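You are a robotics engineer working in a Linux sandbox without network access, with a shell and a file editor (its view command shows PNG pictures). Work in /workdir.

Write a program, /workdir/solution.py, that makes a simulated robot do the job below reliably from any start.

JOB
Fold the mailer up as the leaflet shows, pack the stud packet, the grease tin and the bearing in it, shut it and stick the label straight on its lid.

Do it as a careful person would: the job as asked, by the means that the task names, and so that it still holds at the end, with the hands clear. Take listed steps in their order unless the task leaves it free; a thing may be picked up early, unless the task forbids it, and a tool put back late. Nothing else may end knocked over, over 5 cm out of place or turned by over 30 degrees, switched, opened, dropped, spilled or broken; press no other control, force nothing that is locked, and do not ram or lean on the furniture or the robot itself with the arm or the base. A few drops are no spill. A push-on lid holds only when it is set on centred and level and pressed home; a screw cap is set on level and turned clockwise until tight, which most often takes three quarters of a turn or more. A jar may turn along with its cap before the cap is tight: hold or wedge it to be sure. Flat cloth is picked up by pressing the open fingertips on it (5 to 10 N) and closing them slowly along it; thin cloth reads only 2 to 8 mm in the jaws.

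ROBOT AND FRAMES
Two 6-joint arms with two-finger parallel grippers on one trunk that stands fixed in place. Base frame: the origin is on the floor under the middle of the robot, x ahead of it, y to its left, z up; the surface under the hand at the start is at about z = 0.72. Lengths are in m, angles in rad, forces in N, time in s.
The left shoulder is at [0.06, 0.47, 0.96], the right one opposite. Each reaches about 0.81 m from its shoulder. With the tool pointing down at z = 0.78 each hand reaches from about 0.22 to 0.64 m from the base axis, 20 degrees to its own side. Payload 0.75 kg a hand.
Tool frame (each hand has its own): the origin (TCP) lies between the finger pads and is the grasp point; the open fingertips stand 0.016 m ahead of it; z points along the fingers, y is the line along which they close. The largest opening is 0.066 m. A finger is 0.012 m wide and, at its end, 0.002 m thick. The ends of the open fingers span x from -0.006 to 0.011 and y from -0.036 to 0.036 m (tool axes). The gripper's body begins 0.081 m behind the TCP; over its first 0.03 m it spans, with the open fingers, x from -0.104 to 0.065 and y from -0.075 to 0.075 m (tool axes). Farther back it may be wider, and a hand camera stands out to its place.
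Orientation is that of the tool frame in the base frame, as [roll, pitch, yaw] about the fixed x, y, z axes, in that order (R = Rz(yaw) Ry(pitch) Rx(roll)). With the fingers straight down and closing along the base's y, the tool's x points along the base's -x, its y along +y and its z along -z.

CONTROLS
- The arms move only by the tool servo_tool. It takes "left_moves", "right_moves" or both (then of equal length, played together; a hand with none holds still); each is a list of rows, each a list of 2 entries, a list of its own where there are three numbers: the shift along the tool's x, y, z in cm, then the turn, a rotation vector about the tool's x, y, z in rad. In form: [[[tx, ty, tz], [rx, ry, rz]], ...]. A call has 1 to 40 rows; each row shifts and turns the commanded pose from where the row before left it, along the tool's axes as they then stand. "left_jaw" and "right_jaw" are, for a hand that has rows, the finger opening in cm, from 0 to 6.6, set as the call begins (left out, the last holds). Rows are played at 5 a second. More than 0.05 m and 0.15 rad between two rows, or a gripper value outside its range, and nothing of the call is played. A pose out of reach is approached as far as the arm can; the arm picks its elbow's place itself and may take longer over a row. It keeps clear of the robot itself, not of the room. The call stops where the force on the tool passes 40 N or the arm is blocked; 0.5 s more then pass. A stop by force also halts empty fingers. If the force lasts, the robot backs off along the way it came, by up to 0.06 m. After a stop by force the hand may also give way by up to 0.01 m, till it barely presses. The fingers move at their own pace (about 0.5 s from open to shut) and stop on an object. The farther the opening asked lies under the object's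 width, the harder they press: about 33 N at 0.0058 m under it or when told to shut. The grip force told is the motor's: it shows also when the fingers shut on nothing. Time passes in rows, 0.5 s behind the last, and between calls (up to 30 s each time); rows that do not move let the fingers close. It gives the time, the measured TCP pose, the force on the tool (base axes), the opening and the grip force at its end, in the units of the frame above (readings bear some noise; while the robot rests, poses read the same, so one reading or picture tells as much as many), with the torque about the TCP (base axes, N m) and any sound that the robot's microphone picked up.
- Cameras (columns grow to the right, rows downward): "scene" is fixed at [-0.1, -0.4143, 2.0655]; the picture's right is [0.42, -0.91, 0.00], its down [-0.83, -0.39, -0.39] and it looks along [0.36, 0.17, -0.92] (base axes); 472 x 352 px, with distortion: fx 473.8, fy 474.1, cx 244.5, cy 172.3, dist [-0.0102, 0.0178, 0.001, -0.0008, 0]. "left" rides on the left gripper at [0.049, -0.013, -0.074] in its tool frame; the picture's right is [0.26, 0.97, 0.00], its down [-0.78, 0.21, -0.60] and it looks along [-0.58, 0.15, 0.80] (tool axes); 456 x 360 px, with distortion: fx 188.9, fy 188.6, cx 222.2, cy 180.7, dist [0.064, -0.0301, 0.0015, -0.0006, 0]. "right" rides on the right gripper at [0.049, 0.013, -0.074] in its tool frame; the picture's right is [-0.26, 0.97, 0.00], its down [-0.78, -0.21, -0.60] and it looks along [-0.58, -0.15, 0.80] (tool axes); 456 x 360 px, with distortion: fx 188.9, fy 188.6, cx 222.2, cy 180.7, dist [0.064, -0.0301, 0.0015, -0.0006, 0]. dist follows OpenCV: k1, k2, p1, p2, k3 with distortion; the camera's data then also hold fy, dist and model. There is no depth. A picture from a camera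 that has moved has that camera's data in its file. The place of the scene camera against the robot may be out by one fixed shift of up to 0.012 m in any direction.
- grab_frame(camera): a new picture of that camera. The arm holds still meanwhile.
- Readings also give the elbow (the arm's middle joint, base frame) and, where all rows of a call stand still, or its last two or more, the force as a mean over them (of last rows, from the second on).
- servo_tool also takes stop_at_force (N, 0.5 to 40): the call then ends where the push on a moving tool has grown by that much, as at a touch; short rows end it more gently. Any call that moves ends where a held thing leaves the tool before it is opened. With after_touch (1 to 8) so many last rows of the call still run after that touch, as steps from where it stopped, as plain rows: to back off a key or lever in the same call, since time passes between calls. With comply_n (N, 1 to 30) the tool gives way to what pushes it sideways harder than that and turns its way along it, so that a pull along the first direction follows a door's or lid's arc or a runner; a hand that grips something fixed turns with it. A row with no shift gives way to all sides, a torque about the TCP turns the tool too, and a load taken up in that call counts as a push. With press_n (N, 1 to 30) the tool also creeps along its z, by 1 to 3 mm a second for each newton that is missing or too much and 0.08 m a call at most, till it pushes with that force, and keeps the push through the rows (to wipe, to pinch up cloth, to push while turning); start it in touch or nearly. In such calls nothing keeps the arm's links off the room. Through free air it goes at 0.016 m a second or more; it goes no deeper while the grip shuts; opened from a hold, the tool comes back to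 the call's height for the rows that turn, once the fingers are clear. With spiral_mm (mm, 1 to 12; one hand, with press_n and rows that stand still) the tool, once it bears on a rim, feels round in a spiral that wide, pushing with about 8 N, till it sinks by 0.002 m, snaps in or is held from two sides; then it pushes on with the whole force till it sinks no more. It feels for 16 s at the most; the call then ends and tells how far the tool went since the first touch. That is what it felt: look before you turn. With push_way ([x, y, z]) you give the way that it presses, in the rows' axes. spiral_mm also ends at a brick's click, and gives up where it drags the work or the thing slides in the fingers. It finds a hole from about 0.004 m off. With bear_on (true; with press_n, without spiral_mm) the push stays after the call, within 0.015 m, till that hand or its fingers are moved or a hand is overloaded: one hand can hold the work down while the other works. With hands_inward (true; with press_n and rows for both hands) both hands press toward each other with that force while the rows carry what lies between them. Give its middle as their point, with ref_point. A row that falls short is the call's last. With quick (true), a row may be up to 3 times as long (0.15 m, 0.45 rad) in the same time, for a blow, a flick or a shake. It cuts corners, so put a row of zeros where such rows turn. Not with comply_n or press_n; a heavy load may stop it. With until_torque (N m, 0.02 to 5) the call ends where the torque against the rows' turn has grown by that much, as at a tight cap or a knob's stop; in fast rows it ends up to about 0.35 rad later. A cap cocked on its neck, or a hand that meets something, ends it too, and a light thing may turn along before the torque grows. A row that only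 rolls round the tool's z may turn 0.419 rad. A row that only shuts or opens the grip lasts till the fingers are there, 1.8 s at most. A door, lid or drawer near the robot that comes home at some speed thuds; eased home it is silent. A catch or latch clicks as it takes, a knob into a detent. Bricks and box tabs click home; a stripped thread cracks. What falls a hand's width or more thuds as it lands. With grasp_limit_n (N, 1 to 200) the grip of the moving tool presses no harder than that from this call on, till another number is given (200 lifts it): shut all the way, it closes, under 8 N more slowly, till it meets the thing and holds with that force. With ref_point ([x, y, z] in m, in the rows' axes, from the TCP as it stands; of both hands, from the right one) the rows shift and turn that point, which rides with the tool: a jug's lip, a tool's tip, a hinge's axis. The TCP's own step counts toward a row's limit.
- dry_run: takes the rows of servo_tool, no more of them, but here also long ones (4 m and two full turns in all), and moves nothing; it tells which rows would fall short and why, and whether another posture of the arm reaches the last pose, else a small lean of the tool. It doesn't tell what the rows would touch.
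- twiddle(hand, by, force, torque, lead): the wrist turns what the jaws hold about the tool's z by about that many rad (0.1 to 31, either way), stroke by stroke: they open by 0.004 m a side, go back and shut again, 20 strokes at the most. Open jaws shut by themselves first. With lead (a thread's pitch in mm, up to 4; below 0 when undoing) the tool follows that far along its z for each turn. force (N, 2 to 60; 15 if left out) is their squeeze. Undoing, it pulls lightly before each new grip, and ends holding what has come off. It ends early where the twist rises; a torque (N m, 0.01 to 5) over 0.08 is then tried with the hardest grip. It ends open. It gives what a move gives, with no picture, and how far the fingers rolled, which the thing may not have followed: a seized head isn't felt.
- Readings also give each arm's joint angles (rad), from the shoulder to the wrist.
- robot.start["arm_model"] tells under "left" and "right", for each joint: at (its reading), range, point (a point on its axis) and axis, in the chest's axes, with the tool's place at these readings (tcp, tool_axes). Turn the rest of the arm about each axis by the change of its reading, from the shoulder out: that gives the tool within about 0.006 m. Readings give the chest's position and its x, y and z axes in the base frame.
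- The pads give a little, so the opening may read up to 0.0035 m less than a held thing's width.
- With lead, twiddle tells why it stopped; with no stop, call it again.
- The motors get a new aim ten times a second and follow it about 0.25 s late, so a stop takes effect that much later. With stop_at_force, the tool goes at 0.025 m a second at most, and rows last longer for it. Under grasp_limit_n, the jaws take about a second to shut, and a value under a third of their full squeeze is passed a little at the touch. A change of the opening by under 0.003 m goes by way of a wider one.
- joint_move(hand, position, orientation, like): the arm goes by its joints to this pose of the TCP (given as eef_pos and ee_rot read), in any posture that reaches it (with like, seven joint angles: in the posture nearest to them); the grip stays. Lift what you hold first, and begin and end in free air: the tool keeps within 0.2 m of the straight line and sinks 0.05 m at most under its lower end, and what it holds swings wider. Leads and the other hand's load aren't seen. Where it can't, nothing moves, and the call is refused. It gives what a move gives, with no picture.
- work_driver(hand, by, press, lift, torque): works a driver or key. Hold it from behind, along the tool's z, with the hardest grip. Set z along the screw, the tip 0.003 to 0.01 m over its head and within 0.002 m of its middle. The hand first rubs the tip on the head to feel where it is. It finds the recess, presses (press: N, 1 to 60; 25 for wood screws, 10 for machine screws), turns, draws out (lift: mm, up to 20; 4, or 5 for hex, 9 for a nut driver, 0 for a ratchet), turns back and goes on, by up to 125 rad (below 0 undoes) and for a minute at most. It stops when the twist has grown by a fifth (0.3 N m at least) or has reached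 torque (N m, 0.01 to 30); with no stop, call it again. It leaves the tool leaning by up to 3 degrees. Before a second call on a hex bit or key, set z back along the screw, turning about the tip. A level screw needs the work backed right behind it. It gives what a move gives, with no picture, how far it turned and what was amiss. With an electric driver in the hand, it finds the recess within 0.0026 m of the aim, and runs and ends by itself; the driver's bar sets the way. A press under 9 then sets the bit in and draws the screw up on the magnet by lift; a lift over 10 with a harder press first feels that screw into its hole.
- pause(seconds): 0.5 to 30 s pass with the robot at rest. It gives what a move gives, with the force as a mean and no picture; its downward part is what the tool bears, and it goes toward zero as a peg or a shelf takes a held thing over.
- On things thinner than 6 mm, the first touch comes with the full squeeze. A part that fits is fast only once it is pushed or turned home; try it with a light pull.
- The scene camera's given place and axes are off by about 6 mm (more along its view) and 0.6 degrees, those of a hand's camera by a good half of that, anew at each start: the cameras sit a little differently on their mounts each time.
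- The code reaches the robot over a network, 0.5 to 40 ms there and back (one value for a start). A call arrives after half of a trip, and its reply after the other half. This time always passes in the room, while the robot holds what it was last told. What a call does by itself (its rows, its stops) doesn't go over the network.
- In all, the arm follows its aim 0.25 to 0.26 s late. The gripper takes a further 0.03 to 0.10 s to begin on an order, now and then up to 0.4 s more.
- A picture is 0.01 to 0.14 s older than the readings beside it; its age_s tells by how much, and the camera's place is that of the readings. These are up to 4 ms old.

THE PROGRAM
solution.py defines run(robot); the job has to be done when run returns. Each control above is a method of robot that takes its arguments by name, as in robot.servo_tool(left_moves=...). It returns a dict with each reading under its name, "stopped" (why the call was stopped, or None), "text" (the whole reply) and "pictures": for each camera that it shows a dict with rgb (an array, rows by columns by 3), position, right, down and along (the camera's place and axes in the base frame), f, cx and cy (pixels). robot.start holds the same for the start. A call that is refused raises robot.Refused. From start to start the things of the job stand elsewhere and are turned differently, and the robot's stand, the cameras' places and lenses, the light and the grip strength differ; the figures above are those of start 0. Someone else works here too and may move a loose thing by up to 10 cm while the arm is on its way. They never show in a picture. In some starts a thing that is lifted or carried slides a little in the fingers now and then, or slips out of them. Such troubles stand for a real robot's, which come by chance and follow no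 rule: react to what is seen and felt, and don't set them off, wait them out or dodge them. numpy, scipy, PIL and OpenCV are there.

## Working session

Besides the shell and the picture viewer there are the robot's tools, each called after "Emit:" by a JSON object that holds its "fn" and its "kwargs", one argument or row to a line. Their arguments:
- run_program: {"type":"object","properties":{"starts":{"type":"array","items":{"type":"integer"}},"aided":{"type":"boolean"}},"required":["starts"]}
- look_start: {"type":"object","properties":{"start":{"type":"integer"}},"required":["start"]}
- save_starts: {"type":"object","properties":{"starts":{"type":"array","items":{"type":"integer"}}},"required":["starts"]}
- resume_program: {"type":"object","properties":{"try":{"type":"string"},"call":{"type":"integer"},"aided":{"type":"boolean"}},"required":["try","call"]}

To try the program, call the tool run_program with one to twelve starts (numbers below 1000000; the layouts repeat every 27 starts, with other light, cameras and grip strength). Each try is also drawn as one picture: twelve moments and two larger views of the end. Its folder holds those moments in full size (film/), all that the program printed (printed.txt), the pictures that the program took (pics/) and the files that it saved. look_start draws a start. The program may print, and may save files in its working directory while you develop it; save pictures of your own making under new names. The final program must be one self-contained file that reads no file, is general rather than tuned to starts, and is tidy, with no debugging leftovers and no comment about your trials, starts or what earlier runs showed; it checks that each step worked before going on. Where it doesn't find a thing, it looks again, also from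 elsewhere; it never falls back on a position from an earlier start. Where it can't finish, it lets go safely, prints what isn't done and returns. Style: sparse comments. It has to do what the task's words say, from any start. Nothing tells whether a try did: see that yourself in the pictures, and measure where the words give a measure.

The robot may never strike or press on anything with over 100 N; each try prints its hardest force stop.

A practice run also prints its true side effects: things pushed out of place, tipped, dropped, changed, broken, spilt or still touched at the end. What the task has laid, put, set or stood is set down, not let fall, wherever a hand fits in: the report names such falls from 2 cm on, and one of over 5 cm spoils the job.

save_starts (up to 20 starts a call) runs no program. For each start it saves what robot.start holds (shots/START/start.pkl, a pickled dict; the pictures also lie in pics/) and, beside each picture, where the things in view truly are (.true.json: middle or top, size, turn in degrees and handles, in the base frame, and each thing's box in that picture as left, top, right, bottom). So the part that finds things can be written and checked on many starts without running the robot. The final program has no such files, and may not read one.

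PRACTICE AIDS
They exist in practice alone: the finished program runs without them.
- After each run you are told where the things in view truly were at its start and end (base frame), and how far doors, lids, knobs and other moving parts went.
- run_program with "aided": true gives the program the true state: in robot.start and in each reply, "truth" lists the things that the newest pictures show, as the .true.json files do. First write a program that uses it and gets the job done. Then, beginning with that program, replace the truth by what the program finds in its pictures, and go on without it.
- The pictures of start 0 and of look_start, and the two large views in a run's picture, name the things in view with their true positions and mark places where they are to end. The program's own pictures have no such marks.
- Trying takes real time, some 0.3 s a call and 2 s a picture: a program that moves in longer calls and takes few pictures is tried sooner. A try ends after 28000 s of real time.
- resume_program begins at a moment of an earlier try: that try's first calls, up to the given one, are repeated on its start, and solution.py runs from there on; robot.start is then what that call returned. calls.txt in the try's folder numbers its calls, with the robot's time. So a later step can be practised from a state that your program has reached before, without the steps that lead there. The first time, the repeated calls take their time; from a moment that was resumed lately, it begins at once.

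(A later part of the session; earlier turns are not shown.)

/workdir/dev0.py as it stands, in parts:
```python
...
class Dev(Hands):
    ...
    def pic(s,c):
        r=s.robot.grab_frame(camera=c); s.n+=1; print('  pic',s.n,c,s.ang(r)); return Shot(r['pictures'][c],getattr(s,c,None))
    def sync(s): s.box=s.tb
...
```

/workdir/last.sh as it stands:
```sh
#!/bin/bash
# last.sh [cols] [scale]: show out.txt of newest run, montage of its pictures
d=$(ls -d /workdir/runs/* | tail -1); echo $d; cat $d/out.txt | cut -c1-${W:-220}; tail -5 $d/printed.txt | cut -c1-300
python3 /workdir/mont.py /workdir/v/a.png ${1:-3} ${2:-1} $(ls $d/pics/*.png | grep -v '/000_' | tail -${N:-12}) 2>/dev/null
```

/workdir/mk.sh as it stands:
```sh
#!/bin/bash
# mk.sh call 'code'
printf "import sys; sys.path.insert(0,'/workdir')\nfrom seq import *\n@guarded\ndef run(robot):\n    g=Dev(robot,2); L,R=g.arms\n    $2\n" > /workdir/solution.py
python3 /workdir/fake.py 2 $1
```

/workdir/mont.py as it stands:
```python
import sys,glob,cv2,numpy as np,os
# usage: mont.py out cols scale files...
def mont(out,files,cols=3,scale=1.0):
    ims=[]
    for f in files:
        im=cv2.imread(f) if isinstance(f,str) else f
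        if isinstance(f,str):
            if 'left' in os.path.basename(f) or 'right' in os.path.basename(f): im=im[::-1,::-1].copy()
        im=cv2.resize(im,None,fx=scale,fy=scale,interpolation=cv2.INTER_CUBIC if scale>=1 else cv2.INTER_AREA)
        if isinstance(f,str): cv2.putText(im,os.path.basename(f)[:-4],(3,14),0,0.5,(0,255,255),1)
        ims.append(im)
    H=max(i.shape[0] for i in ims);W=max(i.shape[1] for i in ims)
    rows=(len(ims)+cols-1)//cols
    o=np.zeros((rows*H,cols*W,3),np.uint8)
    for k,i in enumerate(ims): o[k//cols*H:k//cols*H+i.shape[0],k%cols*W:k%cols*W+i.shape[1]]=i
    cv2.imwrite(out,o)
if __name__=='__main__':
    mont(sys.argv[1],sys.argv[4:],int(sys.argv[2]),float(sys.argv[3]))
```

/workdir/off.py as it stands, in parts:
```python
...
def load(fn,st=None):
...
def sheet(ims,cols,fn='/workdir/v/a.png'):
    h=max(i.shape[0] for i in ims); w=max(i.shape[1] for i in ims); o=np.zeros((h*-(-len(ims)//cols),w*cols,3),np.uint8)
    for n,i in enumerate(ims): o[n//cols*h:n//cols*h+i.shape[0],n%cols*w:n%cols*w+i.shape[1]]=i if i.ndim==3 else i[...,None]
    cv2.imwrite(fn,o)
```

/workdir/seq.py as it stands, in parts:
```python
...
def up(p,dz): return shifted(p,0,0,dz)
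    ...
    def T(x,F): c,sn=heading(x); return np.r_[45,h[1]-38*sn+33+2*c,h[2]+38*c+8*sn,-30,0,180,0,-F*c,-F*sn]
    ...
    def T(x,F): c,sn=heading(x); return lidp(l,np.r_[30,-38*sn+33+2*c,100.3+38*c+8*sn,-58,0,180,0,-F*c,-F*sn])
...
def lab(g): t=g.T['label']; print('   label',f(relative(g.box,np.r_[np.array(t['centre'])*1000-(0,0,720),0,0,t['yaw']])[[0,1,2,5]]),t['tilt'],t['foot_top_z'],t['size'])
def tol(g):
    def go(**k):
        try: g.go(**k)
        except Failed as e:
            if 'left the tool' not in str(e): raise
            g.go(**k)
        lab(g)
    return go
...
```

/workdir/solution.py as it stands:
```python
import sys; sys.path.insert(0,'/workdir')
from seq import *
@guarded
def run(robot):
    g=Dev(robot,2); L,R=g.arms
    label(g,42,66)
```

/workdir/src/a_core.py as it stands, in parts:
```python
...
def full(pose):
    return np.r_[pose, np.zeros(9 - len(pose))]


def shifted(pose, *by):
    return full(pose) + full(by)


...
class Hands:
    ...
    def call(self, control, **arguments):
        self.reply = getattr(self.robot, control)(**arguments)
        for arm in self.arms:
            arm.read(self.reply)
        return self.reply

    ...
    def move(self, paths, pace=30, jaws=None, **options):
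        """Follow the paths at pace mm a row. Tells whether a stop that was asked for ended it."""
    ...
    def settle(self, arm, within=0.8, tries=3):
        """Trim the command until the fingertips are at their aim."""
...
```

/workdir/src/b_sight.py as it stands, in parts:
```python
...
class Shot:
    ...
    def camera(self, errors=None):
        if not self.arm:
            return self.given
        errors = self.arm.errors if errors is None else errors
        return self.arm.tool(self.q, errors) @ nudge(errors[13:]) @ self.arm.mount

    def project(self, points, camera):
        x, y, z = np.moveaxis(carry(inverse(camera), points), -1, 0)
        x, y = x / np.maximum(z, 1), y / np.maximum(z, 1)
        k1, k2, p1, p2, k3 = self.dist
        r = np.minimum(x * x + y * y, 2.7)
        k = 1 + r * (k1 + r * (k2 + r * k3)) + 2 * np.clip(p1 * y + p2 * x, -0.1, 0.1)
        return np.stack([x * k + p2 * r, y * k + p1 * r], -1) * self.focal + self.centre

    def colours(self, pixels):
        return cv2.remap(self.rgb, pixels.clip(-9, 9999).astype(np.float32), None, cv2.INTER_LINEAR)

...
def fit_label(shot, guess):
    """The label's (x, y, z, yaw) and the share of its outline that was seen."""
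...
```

Emit:
{"fn": "resume_program", "kwargs": {
  "try": "056_start2",
  "call": 260,
  "aided": true
}}

```text
start 2: the program ran to its end; ended at 615 s after 20 calls; force stops 0; side effects: none; picture: runs/057_start2/film.png
truly, at the start (base frame, m): mailer middle [0.304, -0.015, 0.721], turned -96.0 degrees; stud packet middle [0.252, 0.296, 0.728], turned -146.0 degrees; mailer inside top [0.308, -0.015, 0.723], turned -96.0 degrees; grease tin middle [0.475, 0.259, 0.728], turned -122.0 degrees; bearing middle [0.42, 0.137, 0.728], turned 145.0 degrees; label middle [0.411, -0.496, 0.795], turned -84.0 degrees; mailer right back ear middle [0.373, -0.131, 0.721], turned to 0.0 degrees (shut 90.0, open 0.0); mailer right lid wing middle [0.455, -0.131, 0.721], turned to 0.0 degrees (shut 90.0, open 0.0); mailer right wall top middle [0.288, -0.167, 0.721], turned to -0.0 degrees (shut 90.0, open 0.0); mailer right inner wall middle [0.284, -0.2, 0.721], turned to -0.0 degrees (shut 90.0, open 0.0); mailer right outer wall middle [0.291, -0.133, 0.721], turned to -0.0 degrees (shut 90.0, open 0.0); mailer back wall middle [0.386, -0.024, 0.721], turned to -0.0 degrees (shut 90.0, open 0.0); mailer left inner wall middle [0.324, 0.17, 0.721], turned to -0.0 degrees (shut 90.0, open 0.0); mailer lid middle [0.466, -0.032, 0.721], turned to -0.0 degrees (shut 90.0, open 0.0); mailer left wall top middle [0.321, 0.137, 0.721], turned to -0.0 degrees (shut 90.0, open 0.0); mailer right front ear middle [0.213, -0.113, 0.721], turned to -0.0 degrees (shut 90.0, open 0.0)
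truly, at the end (base frame, m): mailer middle [0.388, 0.005, 0.721], turned -90.0 degrees; label middle [0.341, -0.5, 0.72], turned -102.0 degrees; mailer left wall top middle [0.389, 0.091, 0.783], turned to 85.7 degrees (shut 90.0, open 0.0); mailer left outer wall middle [0.389, 0.094, 0.752], turned to 89.6 degrees (shut 90.0, open 0.0); mailer left inner wall middle [0.389, 0.087, 0.753], turned to 93.6 degrees (shut 90.0, open 0.0); mailer left front ear middle [0.357, 0.091, 0.752], turned to 89.4 degrees (shut 90.0, open 0.0); mailer lid middle [0.388, 0.005, 0.78], turned to 91.4 degrees (shut 90.0, open 0.0); mailer right wall top middle [0.388, -0.08, 0.783], turned to 86.9 degrees (shut 90.0, open 0.0); mailer tuck flap middle [0.339, 0.006, 0.751], turned to 88.0 degrees (shut 90.0, open 0.0); mailer front wall middle [0.334, 0.006, 0.752], turned to 85.3 degrees (shut 90.0, open 0.0); mailer right inner wall middle [0.388, -0.076, 0.753], turned to 92.4 degrees (shut 90.0, open 0.0); mailer right front ear middle [0.356, -0.08, 0.752], turned to 89.4 degrees (shut 90.0, open 0.0); mailer right outer wall middle [0.388, -0.083, 0.752], turned to 89.5 degrees (shut 90.0, open 0.0); mailer back wall middle [0.439, 0.005, 0.752], turned to 91.2 degrees (shut 90.0, open 0.0); spacer bush middle [0.358, 0.5, 0.731], turned -90.0 degrees; punch plate middle [0.258, 0.51, 0.746], turned -90.0 degrees
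truly, parts that move: mailer right back ear turns from 90 (shut) to 0 (open) degrees: 0 at the start, 0 to 0 on the way, 0 at the end; mailer right lid wing turns from 90 (shut) to 0 (open) degrees: 0 at the start, 0 to 0 on the way, 0 at the end; mailer right wall top turns from 90 (shut) to 0 (open) degrees: -0 at the start, -0 to 86.9 on the way, 86.9 at the end; mailer right inner wall turns from 90 (shut) to 0 (open) degrees: -0 at the start, -0 to 92.4 on the way, 92.4 at the end; mailer right outer wall turns from 90 (shut) to 0 (open) degrees: -0 at the start, -0 to 89.5 on the way, 89.5 at the end; mailer back wall turns from 90 (shut) to 0 (open) degrees: -0 at the start, -0 to 91.3 on the way, 91.2 at the end; mailer left inner wall turns from 90 (shut) to 0 (open) degrees: -0 at the start, -0 to 93.6 on the way, 93.6 at the end; mailer lid turns from 90 (shut) to 0 (open) degrees: -0 at the start, -0 to 91.4 on the way, 91.4 at the end
```

```bash
cd /workdir && N=6 ./last.sh 3 1.2
```

```text
/workdir/runs/057_start2
resumed at 260 (0.0 0.1 0.0 0.1 -0.1 -0.1 0.0)
  pic 261 right bw=91 fw=85 lfe=89 liw=94 llw=89 low=90 lwt=86 l=91 rfe=89 riw=92 rwt=87 tf=88
[ 409.8 -492.2   75.7  -84.1] 0.91
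#262 R(0 -27 67) e(1 3 -1) F(0 1 2) o59 M(-497 29 -6)  
#263 R(0 -27 67) e(-0.4 -1.3 -3.3 -0.2 -0.6) F(1 2 -3) o59 M(-497 29 -6) row=90  
#264 R(0 -27 67) e(-0.5 -1.8 -0.7 0.1 -0.3) F(2 4 -3) o59 M(-497 29 -6)  
#265 R(0 -27 67) e(-1.0 -0.7 -0.1 -0.2 -0.1) F(0 0 -3) o59 M(-497 29 -6)  
#266 R(0 -27 67) e(1 1 0) F(0 2 0) o50 M(-497 29 -6)  
   label (4 1 76 0) 0 [0.795, 0.796] [0.05, 0.075, 0.0]
  pic 267 right M(-497 29 -6)
#268 R(0 -27 72) e(0 -1 0) F(1 0 -1) o45 M(-497 29 -6) stopped in row 5 (right hand): the held thing left the tool; the commanded pose is now the measured one 
time: 598.8
left_eef_pos: [0.3875, 0.1366, 0.7861]
left_ee_rot: [-2.91, 1.211, 1.791]
left_ft_force: [1.5, 0.4, -0.8]
left_ft_torque: [0.03, 0.08, -0.04]
left_opening: 0.0658
left_grip_force: 0.1
left_joint angles: [0.414, 0.773, 0.0, 1.988, 1.796, 1.105, -2.66]
left_elbow: [0.2891, 0.3672, 1.1328]

#269 R(0 -27 72) e(1 5 3) F(-1 -2 1) o42 M(-497 29 -6)  
   label (5 6 82 -1) 6 [0.794, 0.81] [0.05, 0.075, 0.0]
  pic 270 right M(-497 29 -6)
#271 R(0 -27 79) e(1 4 4) F(0 1 -3) o42 M(-497 29 -6)  
   label (6 5 87 -1) 12 [0.795, 0.819] [0.05, 0.075, 0.0]
  pic 272 right M(-497 29 -6)
#273 R(0 -27 92) e(1 3 4) F(0 1 -3) o42 M(-497 29 -6)  
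   label (8 2 95 1) 22 [0.795, 0.835] [0.05, 0.075, 0.0]
#274 R(0 -22 117) e(2 2 5) F(0 0 -3) o42 M(-497 29 -6)  
   label (20 -27 47 -5) 88 [0.727, 0.808] [0.05, 0.075, 0.0]
  pic 275 right M(-497 29 -6)
#276 R(-293 10 150) e(1 2 4) F(3 -5 0) o42 M(-497 29 -6)  
#277 R(20 -28 102) e(1 4 4) F(6 -4 0) o42   
   label (505 -47 0 -12) 180 [0.72, 0.721] [0.05, 0.075, 0.0]
  pic 278 left 
  pic 279 right 
#280   
```

View /workdir/v/a.png

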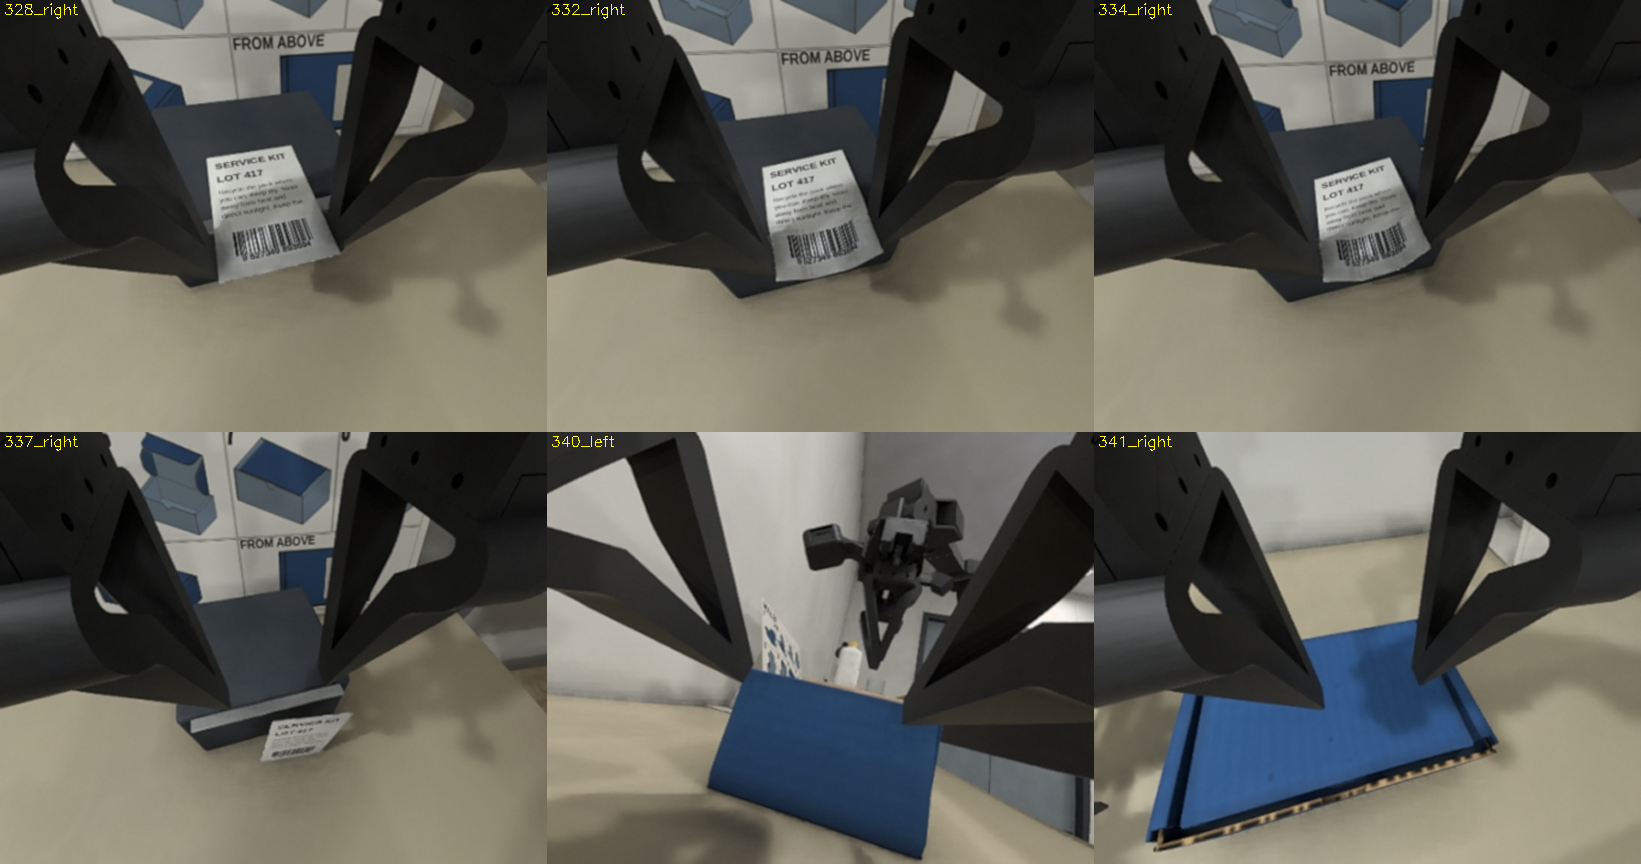

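```bash
cd /workdir && sed -i '/print(reply\["text"\]\[:300\])/d' src/a_core.py && cat >> seq.py <<'E'
def label2(g,lean=50,u=16):
    L,R=g.arms; B=g.tb; t=g.T['label']; p,sh=fit_label(g.pic('right'),np.r_[np.array(t['centre'][:2])*1000,75,t['yaw']]); print(p,sh); g.box=p[[0,1,3]]; P=full((u,-28,p[2]+1,-lean,0,90)); g.quiet=False; go=tol(g)
    g.go(R=[shifted(P,25,0,40),shifted(P,22)],pace=12,jr=16); g.fine=1; g.settle(R,1); g.fine=0; g.pic('right'); go(R=P,pace=4); g.pic('right'); go(jr=0); g.pic('right')
    go(R=up(P,15),pace=2); go(R=shifted(P,0,8,40),pace=3);  g.pic('right'); go(R=shifted(P,0,10,80),pace=4); g.pic('right')
    g.move({R:(390,-200,170,0,lean,0)},15); g.box=B; Q=full((20+u,-29,62,-58,0,90)); go(R=up(Q,60),pace=15); g.pic('left'); g.pic('right'); g.pic('scene'); g.call('pause',seconds=.5); lab(g)
E
./mk.sh 260 'label2(g)' >/dev/null 2>&1
```

```text
(no output)
```

Emit:
{"fn": "resume_program", "kwargs": {
  "try": "056_start2",
  "call": 260,
  "aided": true
}}

```text
start 2: the program ran to its end; ended at 615 s after 21 calls; force stops 0; side effects: kit label is still touched; picture: runs/058_start2/film.png
truly, at the start (base frame, m): mailer middle [0.304, -0.015, 0.721], turned -96.0 degrees; stud packet middle [0.252, 0.296, 0.728], turned -146.0 degrees; mailer inside top [0.308, -0.015, 0.723], turned -96.0 degrees; grease tin middle [0.475, 0.259, 0.728], turned -122.0 degrees; bearing middle [0.42, 0.137, 0.728], turned 145.0 degrees; label middle [0.411, -0.496, 0.795], turned -84.0 degrees; mailer right back ear middle [0.373, -0.131, 0.721], turned to 0.0 degrees (shut 90.0, open 0.0); mailer right lid wing middle [0.455, -0.131, 0.721], turned to 0.0 degrees (shut 90.0, open 0.0); mailer right wall top middle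 [0.288, -0.167, 0.721], turned to -0.0 degrees (shut 90.0, open 0.0); mailer right inner wall middle [0.284, -0.2, 0.721], turned to -0.0 degrees (shut 90.0, open 0.0); mailer right outer wall middle [0.291, -0.133, 0.721], turned to -0.0 degrees (shut 90.0, open 0.0); mailer back wall middle [0.386, -0.024, 0.721], turned to -0.0 degrees (shut 90.0, open 0.0); mailer left inner wall middle [0.324, 0.17, 0.721], turned to -0.0 degrees (shut 90.0, open 0.0); mailer lid middle [0.466, -0.032, 0.721], turned to -0.0 degrees (shut 90.0, open 0.0); mailer left wall top middle [0.321, 0.137, 0.721], turned to -0.0 degrees (shut 90.0, open 0.0); mailer right front ear middle [0.213, -0.113, 0.721], turned to -0.0 degrees (shut 90.0, open 0.0)
truly, at the end (base frame, m): mailer middle [0.388, 0.005, 0.721], turned -90.0 degrees; label middle [0.39, -0.018, 0.831], turned -91.0 degrees; mailer left wall top middle [0.389, 0.091, 0.783], turned to 85.7 degrees (shut 90.0, open 0.0); mailer left outer wall middle [0.389, 0.094, 0.752], turned to 89.6 degrees (shut 90.0, open 0.0); mailer left inner wall middle [0.389, 0.087, 0.753], turned to 93.6 degrees (shut 90.0, open 0.0); mailer left front ear middle [0.357, 0.091, 0.752], turned to 89.4 degrees (shut 90.0, open 0.0); mailer right wall top middle [0.388, -0.08, 0.783], turned to 86.9 degrees (shut 90.0, open 0.0); mailer lid middle [0.388, 0.005, 0.78], turned to 91.4 degrees (shut 90.0, open 0.0); mailer right lid wing middle [0.389, -0.067, 0.758], turned to 101.7 degrees (shut 90.0, open 0.0); mailer right front ear middle [0.356, -0.08, 0.752], turned to 89.4 degrees (shut 90.0, open 0.0); mailer right inner wall middle [0.388, -0.076, 0.753], turned to 92.4 degrees (shut 90.0, open 0.0); mailer right outer wall middle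 [0.388, -0.083, 0.752], turned to 89.5 degrees (shut 90.0, open 0.0); mailer tuck flap middle [0.339, 0.006, 0.751], turned to 88.0 degrees (shut 90.0, open 0.0); mailer front wall middle [0.334, 0.006, 0.752], turned to 85.3 degrees (shut 90.0, open 0.0); spacer bush middle [0.358, 0.5, 0.731], turned -90.0 degrees; punch plate middle [0.258, 0.51, 0.746], turned -90.0 degrees
truly, parts that move: mailer right back ear turns from 90 (shut) to 0 (open) degrees: 0 at the start, 0 to 0 on the way, 0 at the end; mailer right lid wing turns from 90 (shut) to 0 (open) degrees: 0 at the start, 0 to 101.7 on the way, 101.7 at the end; mailer right wall top turns from 90 (shut) to 0 (open) degrees: -0 at the start, -0 to 86.9 on the way, 86.9 at the end; mailer right inner wall turns from 90 (shut) to 0 (open) degrees: -0 at the start, -0 to 92.4 on the way, 92.4 at the end; mailer right outer wall turns from 90 (shut) to 0 (open) degrees: -0 at the start, -0 to 89.5 on the way, 89.5 at the end; mailer back wall turns from 90 (shut) to 0 (open) degrees: -0 at the start, -0 to -0 on the way, -0 at the end; mailer left inner wall turns from 90 (shut) to 0 (open) degrees: -0 at the start, -0 to 93.6 on the way, 93.6 at the end; mailer lid turns from 90 (shut) to 0 (open) degrees: -0 at the start, -0 to 91.4 on the way, 91.4 at the end
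```

```bash
cd /workdir && N=8 ./last.sh 4 1
```

```text
/workdir/runs/058_start2
resumed at 260 (0.0 0.1 0.0 0.1 -0.1 -0.1 0.0)
  pic 261 right fw=85 lfe=89 liw=94 low=90 lwt=86 l=91 row=90 rwt=87 tf=88
[ 410.  -492.1   76.   -84.1] 0.93
#262 R(38 -28 77) e(0 1 -2) F(0 0 2) o16 M(-497 29 -6)  
#263 R(38 -28 77) e(-0.1 0.7 -2.4 -0.2 -0.1) F(2 3 -2) o16 M(-497 29 -6)  
#264 R(38 -28 77) e(0.0 0.7 -1.5 -0.2 0.0) F(3 3 -3) o16 M(-497 29 -6)  
#265 R(38 -28 77) e(-0.4 0.9 0.1 -0.1 0.1) F(4 2 -2) o16 M(-497 29 -6)  
  pic 266 right M(-497 29 -6) rfe=89
#267 R(16 -28 77) e(0 1 0) F(4 3 -4) o16 M(-497 29 -6)  
   label (4 1 75 0) 0 [0.795, 0.796] [0.05, 0.075, 0.0]
  pic 268 right M(-497 29 -6)
#269 R(16 -28 77) e(0 1 4) F(2 -1 3) M(-497 29 -6)  
   label (2 1 80 0) 0 [0.794, 0.806] [0.05, 0.075, 0.0]
  pic 270 right M(-497 29 -6)
#271 R(16 -28 92) e(-1 0 -1) F(3 3 -3) M(-497 29 -6)  
   label (2 1 85 -1) 19 [0.795, 0.816] [0.05, 0.075, 0.0]
#272 R(16 -20 117) e(-1 -1 -1) F(1 -2 -2) M(-497 29 -6)  
   label (7 7 103 -1) 43 [0.804, 0.841] [0.05, 0.075, 0.0]
  pic 273 right M(-497 29 -6)
#274 R(16 -18 157) e(0 -1 -2) F(1 0 -4) M(-497 29 -6)  
   label (7 9 142 -1) 43 [0.843, 0.88] [0.05, 0.075, 0.0]
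  pic 275 right M(-497 29 -6)
#276 R(-293 10 170) e(1 1 -1) F(2 -4 1) M(-497 29 -6)  
#277 R(36 -29 122) e(1 2 0) F(3 -4 1)   
   label (24 1 111 -1) 35 [0.815, 0.847] [0.05, 0.075, 0.0]
  pic 278 left 
  pic 279 right riw=92 rlw=102
  pic 280 scene 
#281   
   label (23 2 111 -1) 35 [0.815, 0.847] [0.05, 0.075, 0.0]
```

View /workdir/v/a.png

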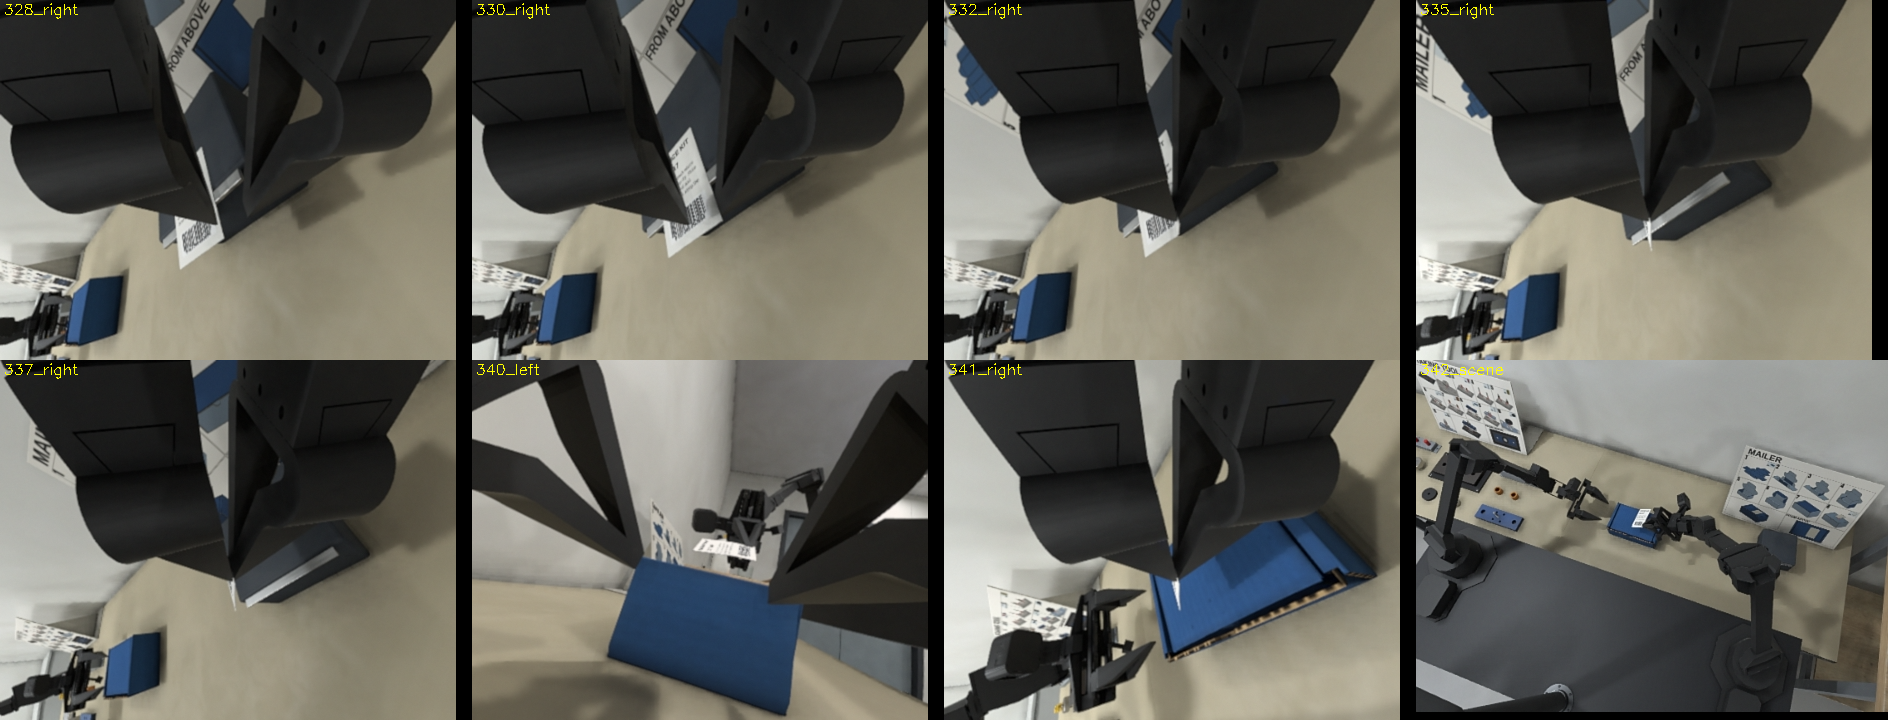

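```bash
cd /workdir && cat >> seq.py <<'E'
def label3(g):
    L,R=g.arms; g.sync(); go=tol(g); Q=full((34,-29,62,-70,0,90)); D=lambda u,v,z=0,F=0:full((u,v,62+z,35,0,90,0,0,-F))
    go(L=[(-120,0,110,70,0,0),D(-40,0,40)],R=up(Q,24),pace=10,jl=0); g.settle(R,1); lab(g)
    go(R=up(Q,14),pace=2); go(R=up(Q,8),pace=2); g.pic('right')
    go(L=[D(2,0,12),D(2,0),D(2,0,0,5)],pace=4); g.pic('right')
    go(jr=8,R=up(Q,11)); g.pic('right'); go(R=shifted(Q,8,0,11),pace=2); go(R=shifted(Q,25,0,11),pace=2); g.pic('right')
    go(R=[shifted(Q,50,0,40),(70,0,90,-35,0,180)],jr=66); g.pic('right'); print(g.T['label'])
    go(R=[(70,0,62,-35,0,180),(70,0,62,-35,0,180,0,0,-12)],pace=4)
    go(L=[D(2,30,0,4)],pace=5); go(L=[D(2,-30,0,4)],pace=5); go(L=[D(20,-30,0,4),D(20,30,0,4)],pace=5); g.pic('right'); go(L=D(20,30,30)); g.pic('right'); print(g.T['label'])
E
./mk.sh 281 'label3(g)' 2>&1 | tail -3
```

```text
   label (23 2 111 -1) 35 [0.815, 0.847] [0.05, 0.075, 0.0]
{'name': 'label', 'centre': [0.39, -0.018, 0.831], 'size': [0.05, 0.075, 0.0], 'yaw': -91.0, 'tilt': 35, 'foot_top_z': [0.815, 0.847]}
dry ok
```

Emit:
{"fn": "resume_program", "kwargs": {
  "try": "058_start2",
  "call": 281,
  "aided": true
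}}

```text
start 2: the program ran to its end; ended at 649 s after 23 calls; force stops 0; side effects: kit box lid is still touched; picture: runs/059_start2/film.png
truly, at the start (base frame, m): mailer middle [0.304, -0.015, 0.721], turned -96.0 degrees; stud packet middle [0.252, 0.296, 0.728], turned -146.0 degrees; mailer inside top [0.308, -0.015, 0.723], turned -96.0 degrees; grease tin middle [0.475, 0.259, 0.728], turned -122.0 degrees; bearing middle [0.42, 0.137, 0.728], turned 145.0 degrees; label middle [0.411, -0.496, 0.795], turned -84.0 degrees; mailer right back ear middle [0.373, -0.131, 0.721], turned to 0.0 degrees (shut 90.0, open 0.0); mailer right lid wing middle [0.455, -0.131, 0.721], turned to 0.0 degrees (shut 90.0, open 0.0); mailer right wall top middle [0.288, -0.167, 0.721], turned to -0.0 degrees (shut 90.0, open 0.0); mailer right inner wall middle [0.284, -0.2, 0.721], turned to -0.0 degrees (shut 90.0, open 0.0); mailer right outer wall middle [0.291, -0.133, 0.721], turned to -0.0 degrees (shut 90.0, open 0.0); mailer back wall middle [0.386, -0.024, 0.721], turned to -0.0 degrees (shut 90.0, open 0.0); mailer left inner wall middle [0.324, 0.17, 0.721], turned to -0.0 degrees (shut 90.0, open 0.0); mailer lid middle [0.466, -0.032, 0.721], turned to -0.0 degrees (shut 90.0, open 0.0); mailer left wall top middle [0.321, 0.137, 0.721], turned to -0.0 degrees (shut 90.0, open 0.0); mailer right front ear middle [0.213, -0.113, 0.721], turned to -0.0 degrees (shut 90.0, open 0.0)
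truly, at the end (base frame, m): mailer middle [0.39, 0.004, 0.721], turned -91.0 degrees; label middle [0.397, -0.015, 0.782], turned -91.0 degrees; mailer right wall top middle [0.388, -0.081, 0.783], turned to 87.2 degrees (shut 90.0, open 0.0); mailer right lid wing middle [0.393, -0.069, 0.758], turned to 101.6 degrees (shut 90.0, open 0.0); mailer right inner wall middle [0.388, -0.077, 0.753], turned to 92.1 degrees (shut 90.0, open 0.0); mailer right outer wall middle [0.388, -0.085, 0.752], turned to 89.5 degrees (shut 90.0, open 0.0); mailer lid middle [0.393, 0.004, 0.78], turned to 94.6 degrees (shut 90.0, open 0.0); mailer back wall middle [0.442, 0.003, 0.752], turned to 88.1 degrees (shut 90.0, open 0.0); mailer tuck flap middle [0.342, 0.005, 0.751], turned to 84.5 degrees (shut 90.0, open 0.0); mailer front wall middle [0.336, 0.005, 0.752], turned to 85.3 degrees (shut 90.0, open 0.0); mailer left wall top middle [0.391, 0.089, 0.783], turned to 85.7 degrees (shut 90.0, open 0.0); mailer left inner wall middle [0.391, 0.085, 0.753], turned to 93.6 degrees (shut 90.0, open 0.0); mailer left outer wall middle [0.391, 0.093, 0.752], turned to 89.5 degrees (shut 90.0, open 0.0); mailer left front ear middle [0.359, 0.09, 0.752], turned to 89.4 degrees (shut 90.0, open 0.0); label feeder middle [0.456, -0.491, 0.757], turned -84.0 degrees
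truly, parts that move: mailer right back ear turns from 90 (shut) to 0 (open) degrees: 0 at the start, 0 to 0 on the way, 0 at the end; mailer right lid wing turns from 90 (shut) to 0 (open) degrees: 0 at the start, 0 to 101.7 on the way, 101.6 at the end; mailer right wall top turns from 90 (shut) to 0 (open) degrees: -0 at the start, -0 to 87.2 on the way, 87.2 at the end; mailer right inner wall turns from 90 (shut) to 0 (open) degrees: -0 at the start, -0 to 92.4 on the way, 92.1 at the end; mailer right outer wall turns from 90 (shut) to 0 (open) degrees: -0 at the start, -0 to 89.5 on the way, 89.5 at the end; mailer back wall turns from 90 (shut) to 0 (open) degrees: -0 at the start, -0 to 91.3 on the way, 88.1 at the end; mailer left inner wall turns from 90 (shut) to 0 (open) degrees: -0 at the start, -0 to 93.6 on the way, 93.6 at the end; mailer lid turns from 90 (shut) to 0 (open) degrees: -0 at the start, -0 to 94.6 on the way, 94.6 at the end
```

```bash
cd /workdir && N=8 ./last.sh 4 1
```

```text
/workdir/runs/059_start2
resumed at 281 (-0.1 -0.1 -0.1 0.3 -0.1 -0.1 0.0)
#282 L(-40 0 102) e(1 0 1) F(-3 -2 1) R(34 -29 86) e(-2 1 -2) F(1 -2 2) fw=85 lfe=89 liw=94 low=90 lwt=86 l=91 row=90 rwt=87 tf=88  
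   label (17 1 76 -1) 24 [0.784, 0.808] [0.05, 0.075, 0.0]
#283 R(34 -29 86) e(-1 3 -1) F(-2 2 -3)   
#284 R(34 -29 86) e(1 1 -1) F(-2 2 -5)   
#285 R(34 -29 86) e(0 1 0) F(1 -1 -3)   
   label (19 1 77 -1) 24 [0.784, 0.809] [0.05, 0.075, 0.0]
#286 R(34 -29 76) e(1 3 1) F(2 -3 3)   
   label (18 2 72 -2) 20 [0.783, 0.801] [0.05, 0.075, 0.0]
#287 R(34 -29 70) e(1 2 1) F(1 -3 2)   
   label (18 2 67 -2) 11 [0.781, 0.794] [0.05, 0.075, 0.0]
  pic 288 right rfe=89 riw=92
#289 L(2 0 62) e(2 -1 0) F(-5 -3 7)   
   label (17 3 68 -2) 21 [0.781, 0.796] [0.05, 0.075, 0.0]
  pic 290 right 
#291 R(34 -29 73) e(1 0 -2) F(-3 3 -4) o8   
   label (18 3 66 -1) 8 [0.781, 0.791] [0.05, 0.075, 0.0]
  pic 292 right bw=91
#293 R(42 -29 73) e(0 0 -2) F(-2 3 -5) o8   
   label (18 3 64 -1) 6 [0.781, 0.787] [0.05, 0.075, 0.0]
#294 R(59 -29 73) e(0 0 -1) F(-2 2 -3) o8   
   label (18 3 64 -1) 6 [0.781, 0.787] [0.05, 0.075, 0.0]
  pic 295 right rlw=102
#296 R(70 0 90) e(0 1 1) F(3 -4 2)   
   label (18 3 64 -1) 5 [0.781, 0.787] [0.05, 0.075, 0.0]
  pic 297 right 
{'name': 'label', 'centre': [0.391, -0.013, 0.784], 'size': [0.05, 0.075, 0.0], 'yaw': -91.0, 'tilt': 5, 'foot_top_z': [0.781, 0.787]}
#298 R(70 0 62) e(0 2 2) F(2 -1 16)   
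   label (19 3 64 -1) 5 [0.781, 0.786] [0.05, 0.075, 0.0]
#299 L(2 30 62) e(8 -11 1) F(-5 -7 7) l=93 tf=86  
   label (19 7 63 -1) 0 [0.782, 0.784] [0.05, 0.075, 0.0]
#300 L(2 -30 62) e(-5 12 -1) F(1 5 2) l=91 tf=88  
   label (19 5 62 -1) 3 [0.78, 0.784] [0.05, 0.075, 0.0]
#301 L(20 30 62) e(9 -11 1) F(-4 -7 7) M(1 2 -1) bw=88 l=95 tf=84  
   label (20 9 62 -1) 3 [0.78, 0.784] [0.05, 0.075, 0.0]
  pic 302 right M(1 2 -1)
#303 L(20 30 92) e(1 1 -1) F(2 3 -2) M(1 2 -1)  
   label (20 9 62 -1) 3 [0.78, 0.784] [0.05, 0.075, 0.0]
  pic 304 right M(1 2 -1)
{'name': 'label', 'centre': [0.397, -0.015, 0.782], 'size': [0.05, 0.075, 0.0], 'yaw': -91.0, 'tilt': 3, 'foot_top_z': [0.78, 0.784]}
```

View /workdir/v/a.png

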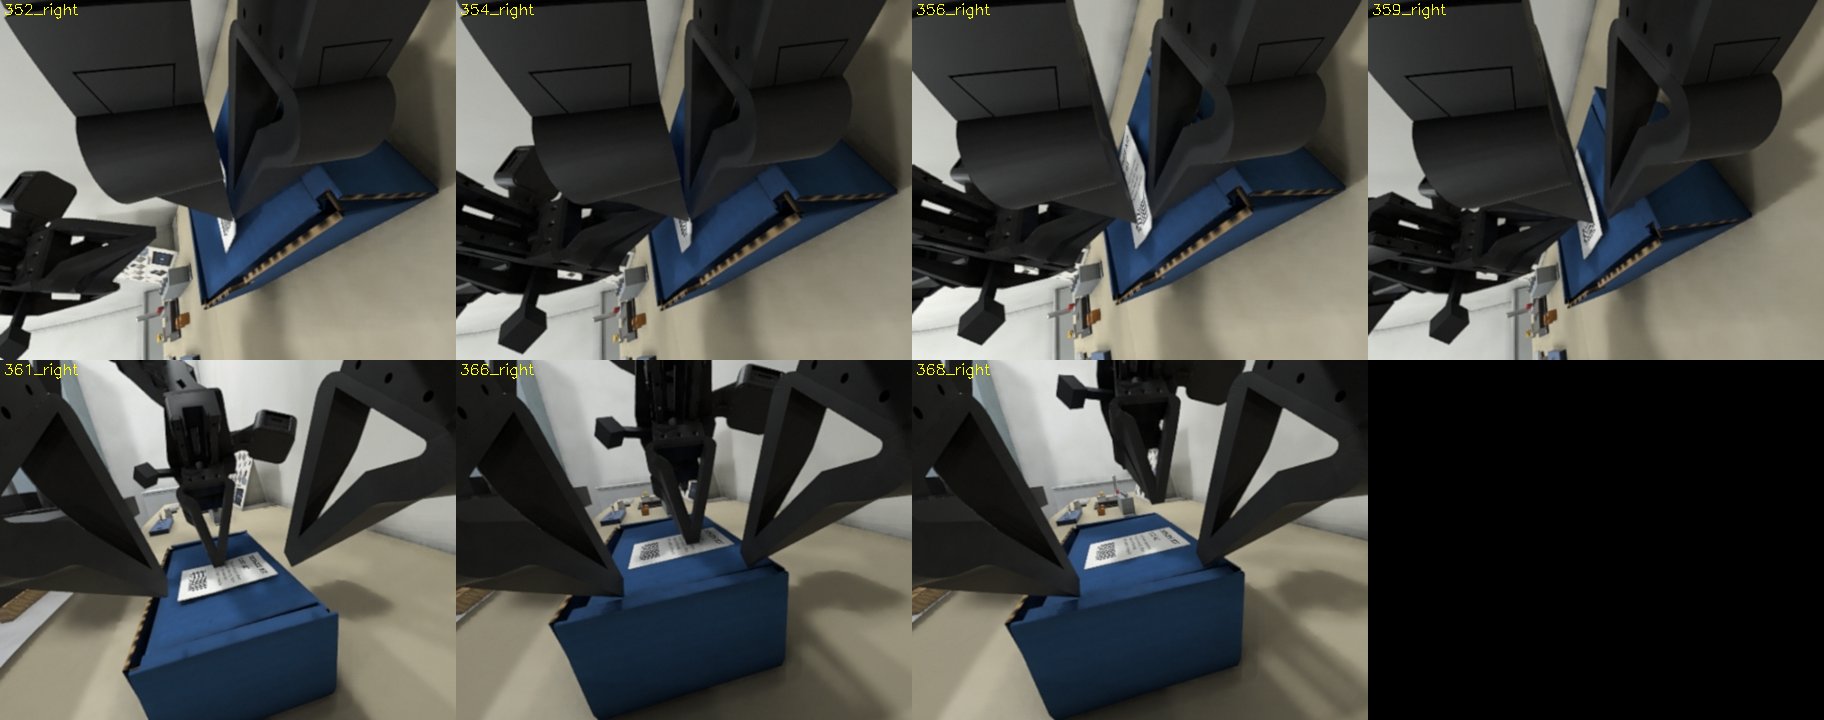

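```bash
cd /workdir && cat > /tmp/t.py <<'E'
import sys; sys.path.insert(0,'/workdir')
from off import *
ims=[]
for st in range(27):
    s=load(f'shots/{st}/pics/000_scene'); Y,X=np.meshgrid(np.arange(560,-660,-3.3),np.arange(740,120,-3.3))
    im=s.colours(s.project(np.dstack([X,Y,0*X]),s.camera()))[:,:,::-1].clip(0,255).astype(np.uint8).copy()
    cv2.line(im,(0,int(90/3.3)),(400,int(90/3.3)),(0,0,255)); cv2.line(im,(int(180/3.3),0),(int(180/3.3),400),(0,0,255)); cv2.putText(im,str(st),(150,15),0,.5,(0,0,0),1); ims.append(im)
sheet(ims,5)
E
python3 /tmp/t.py
```

```text
(no output)
```

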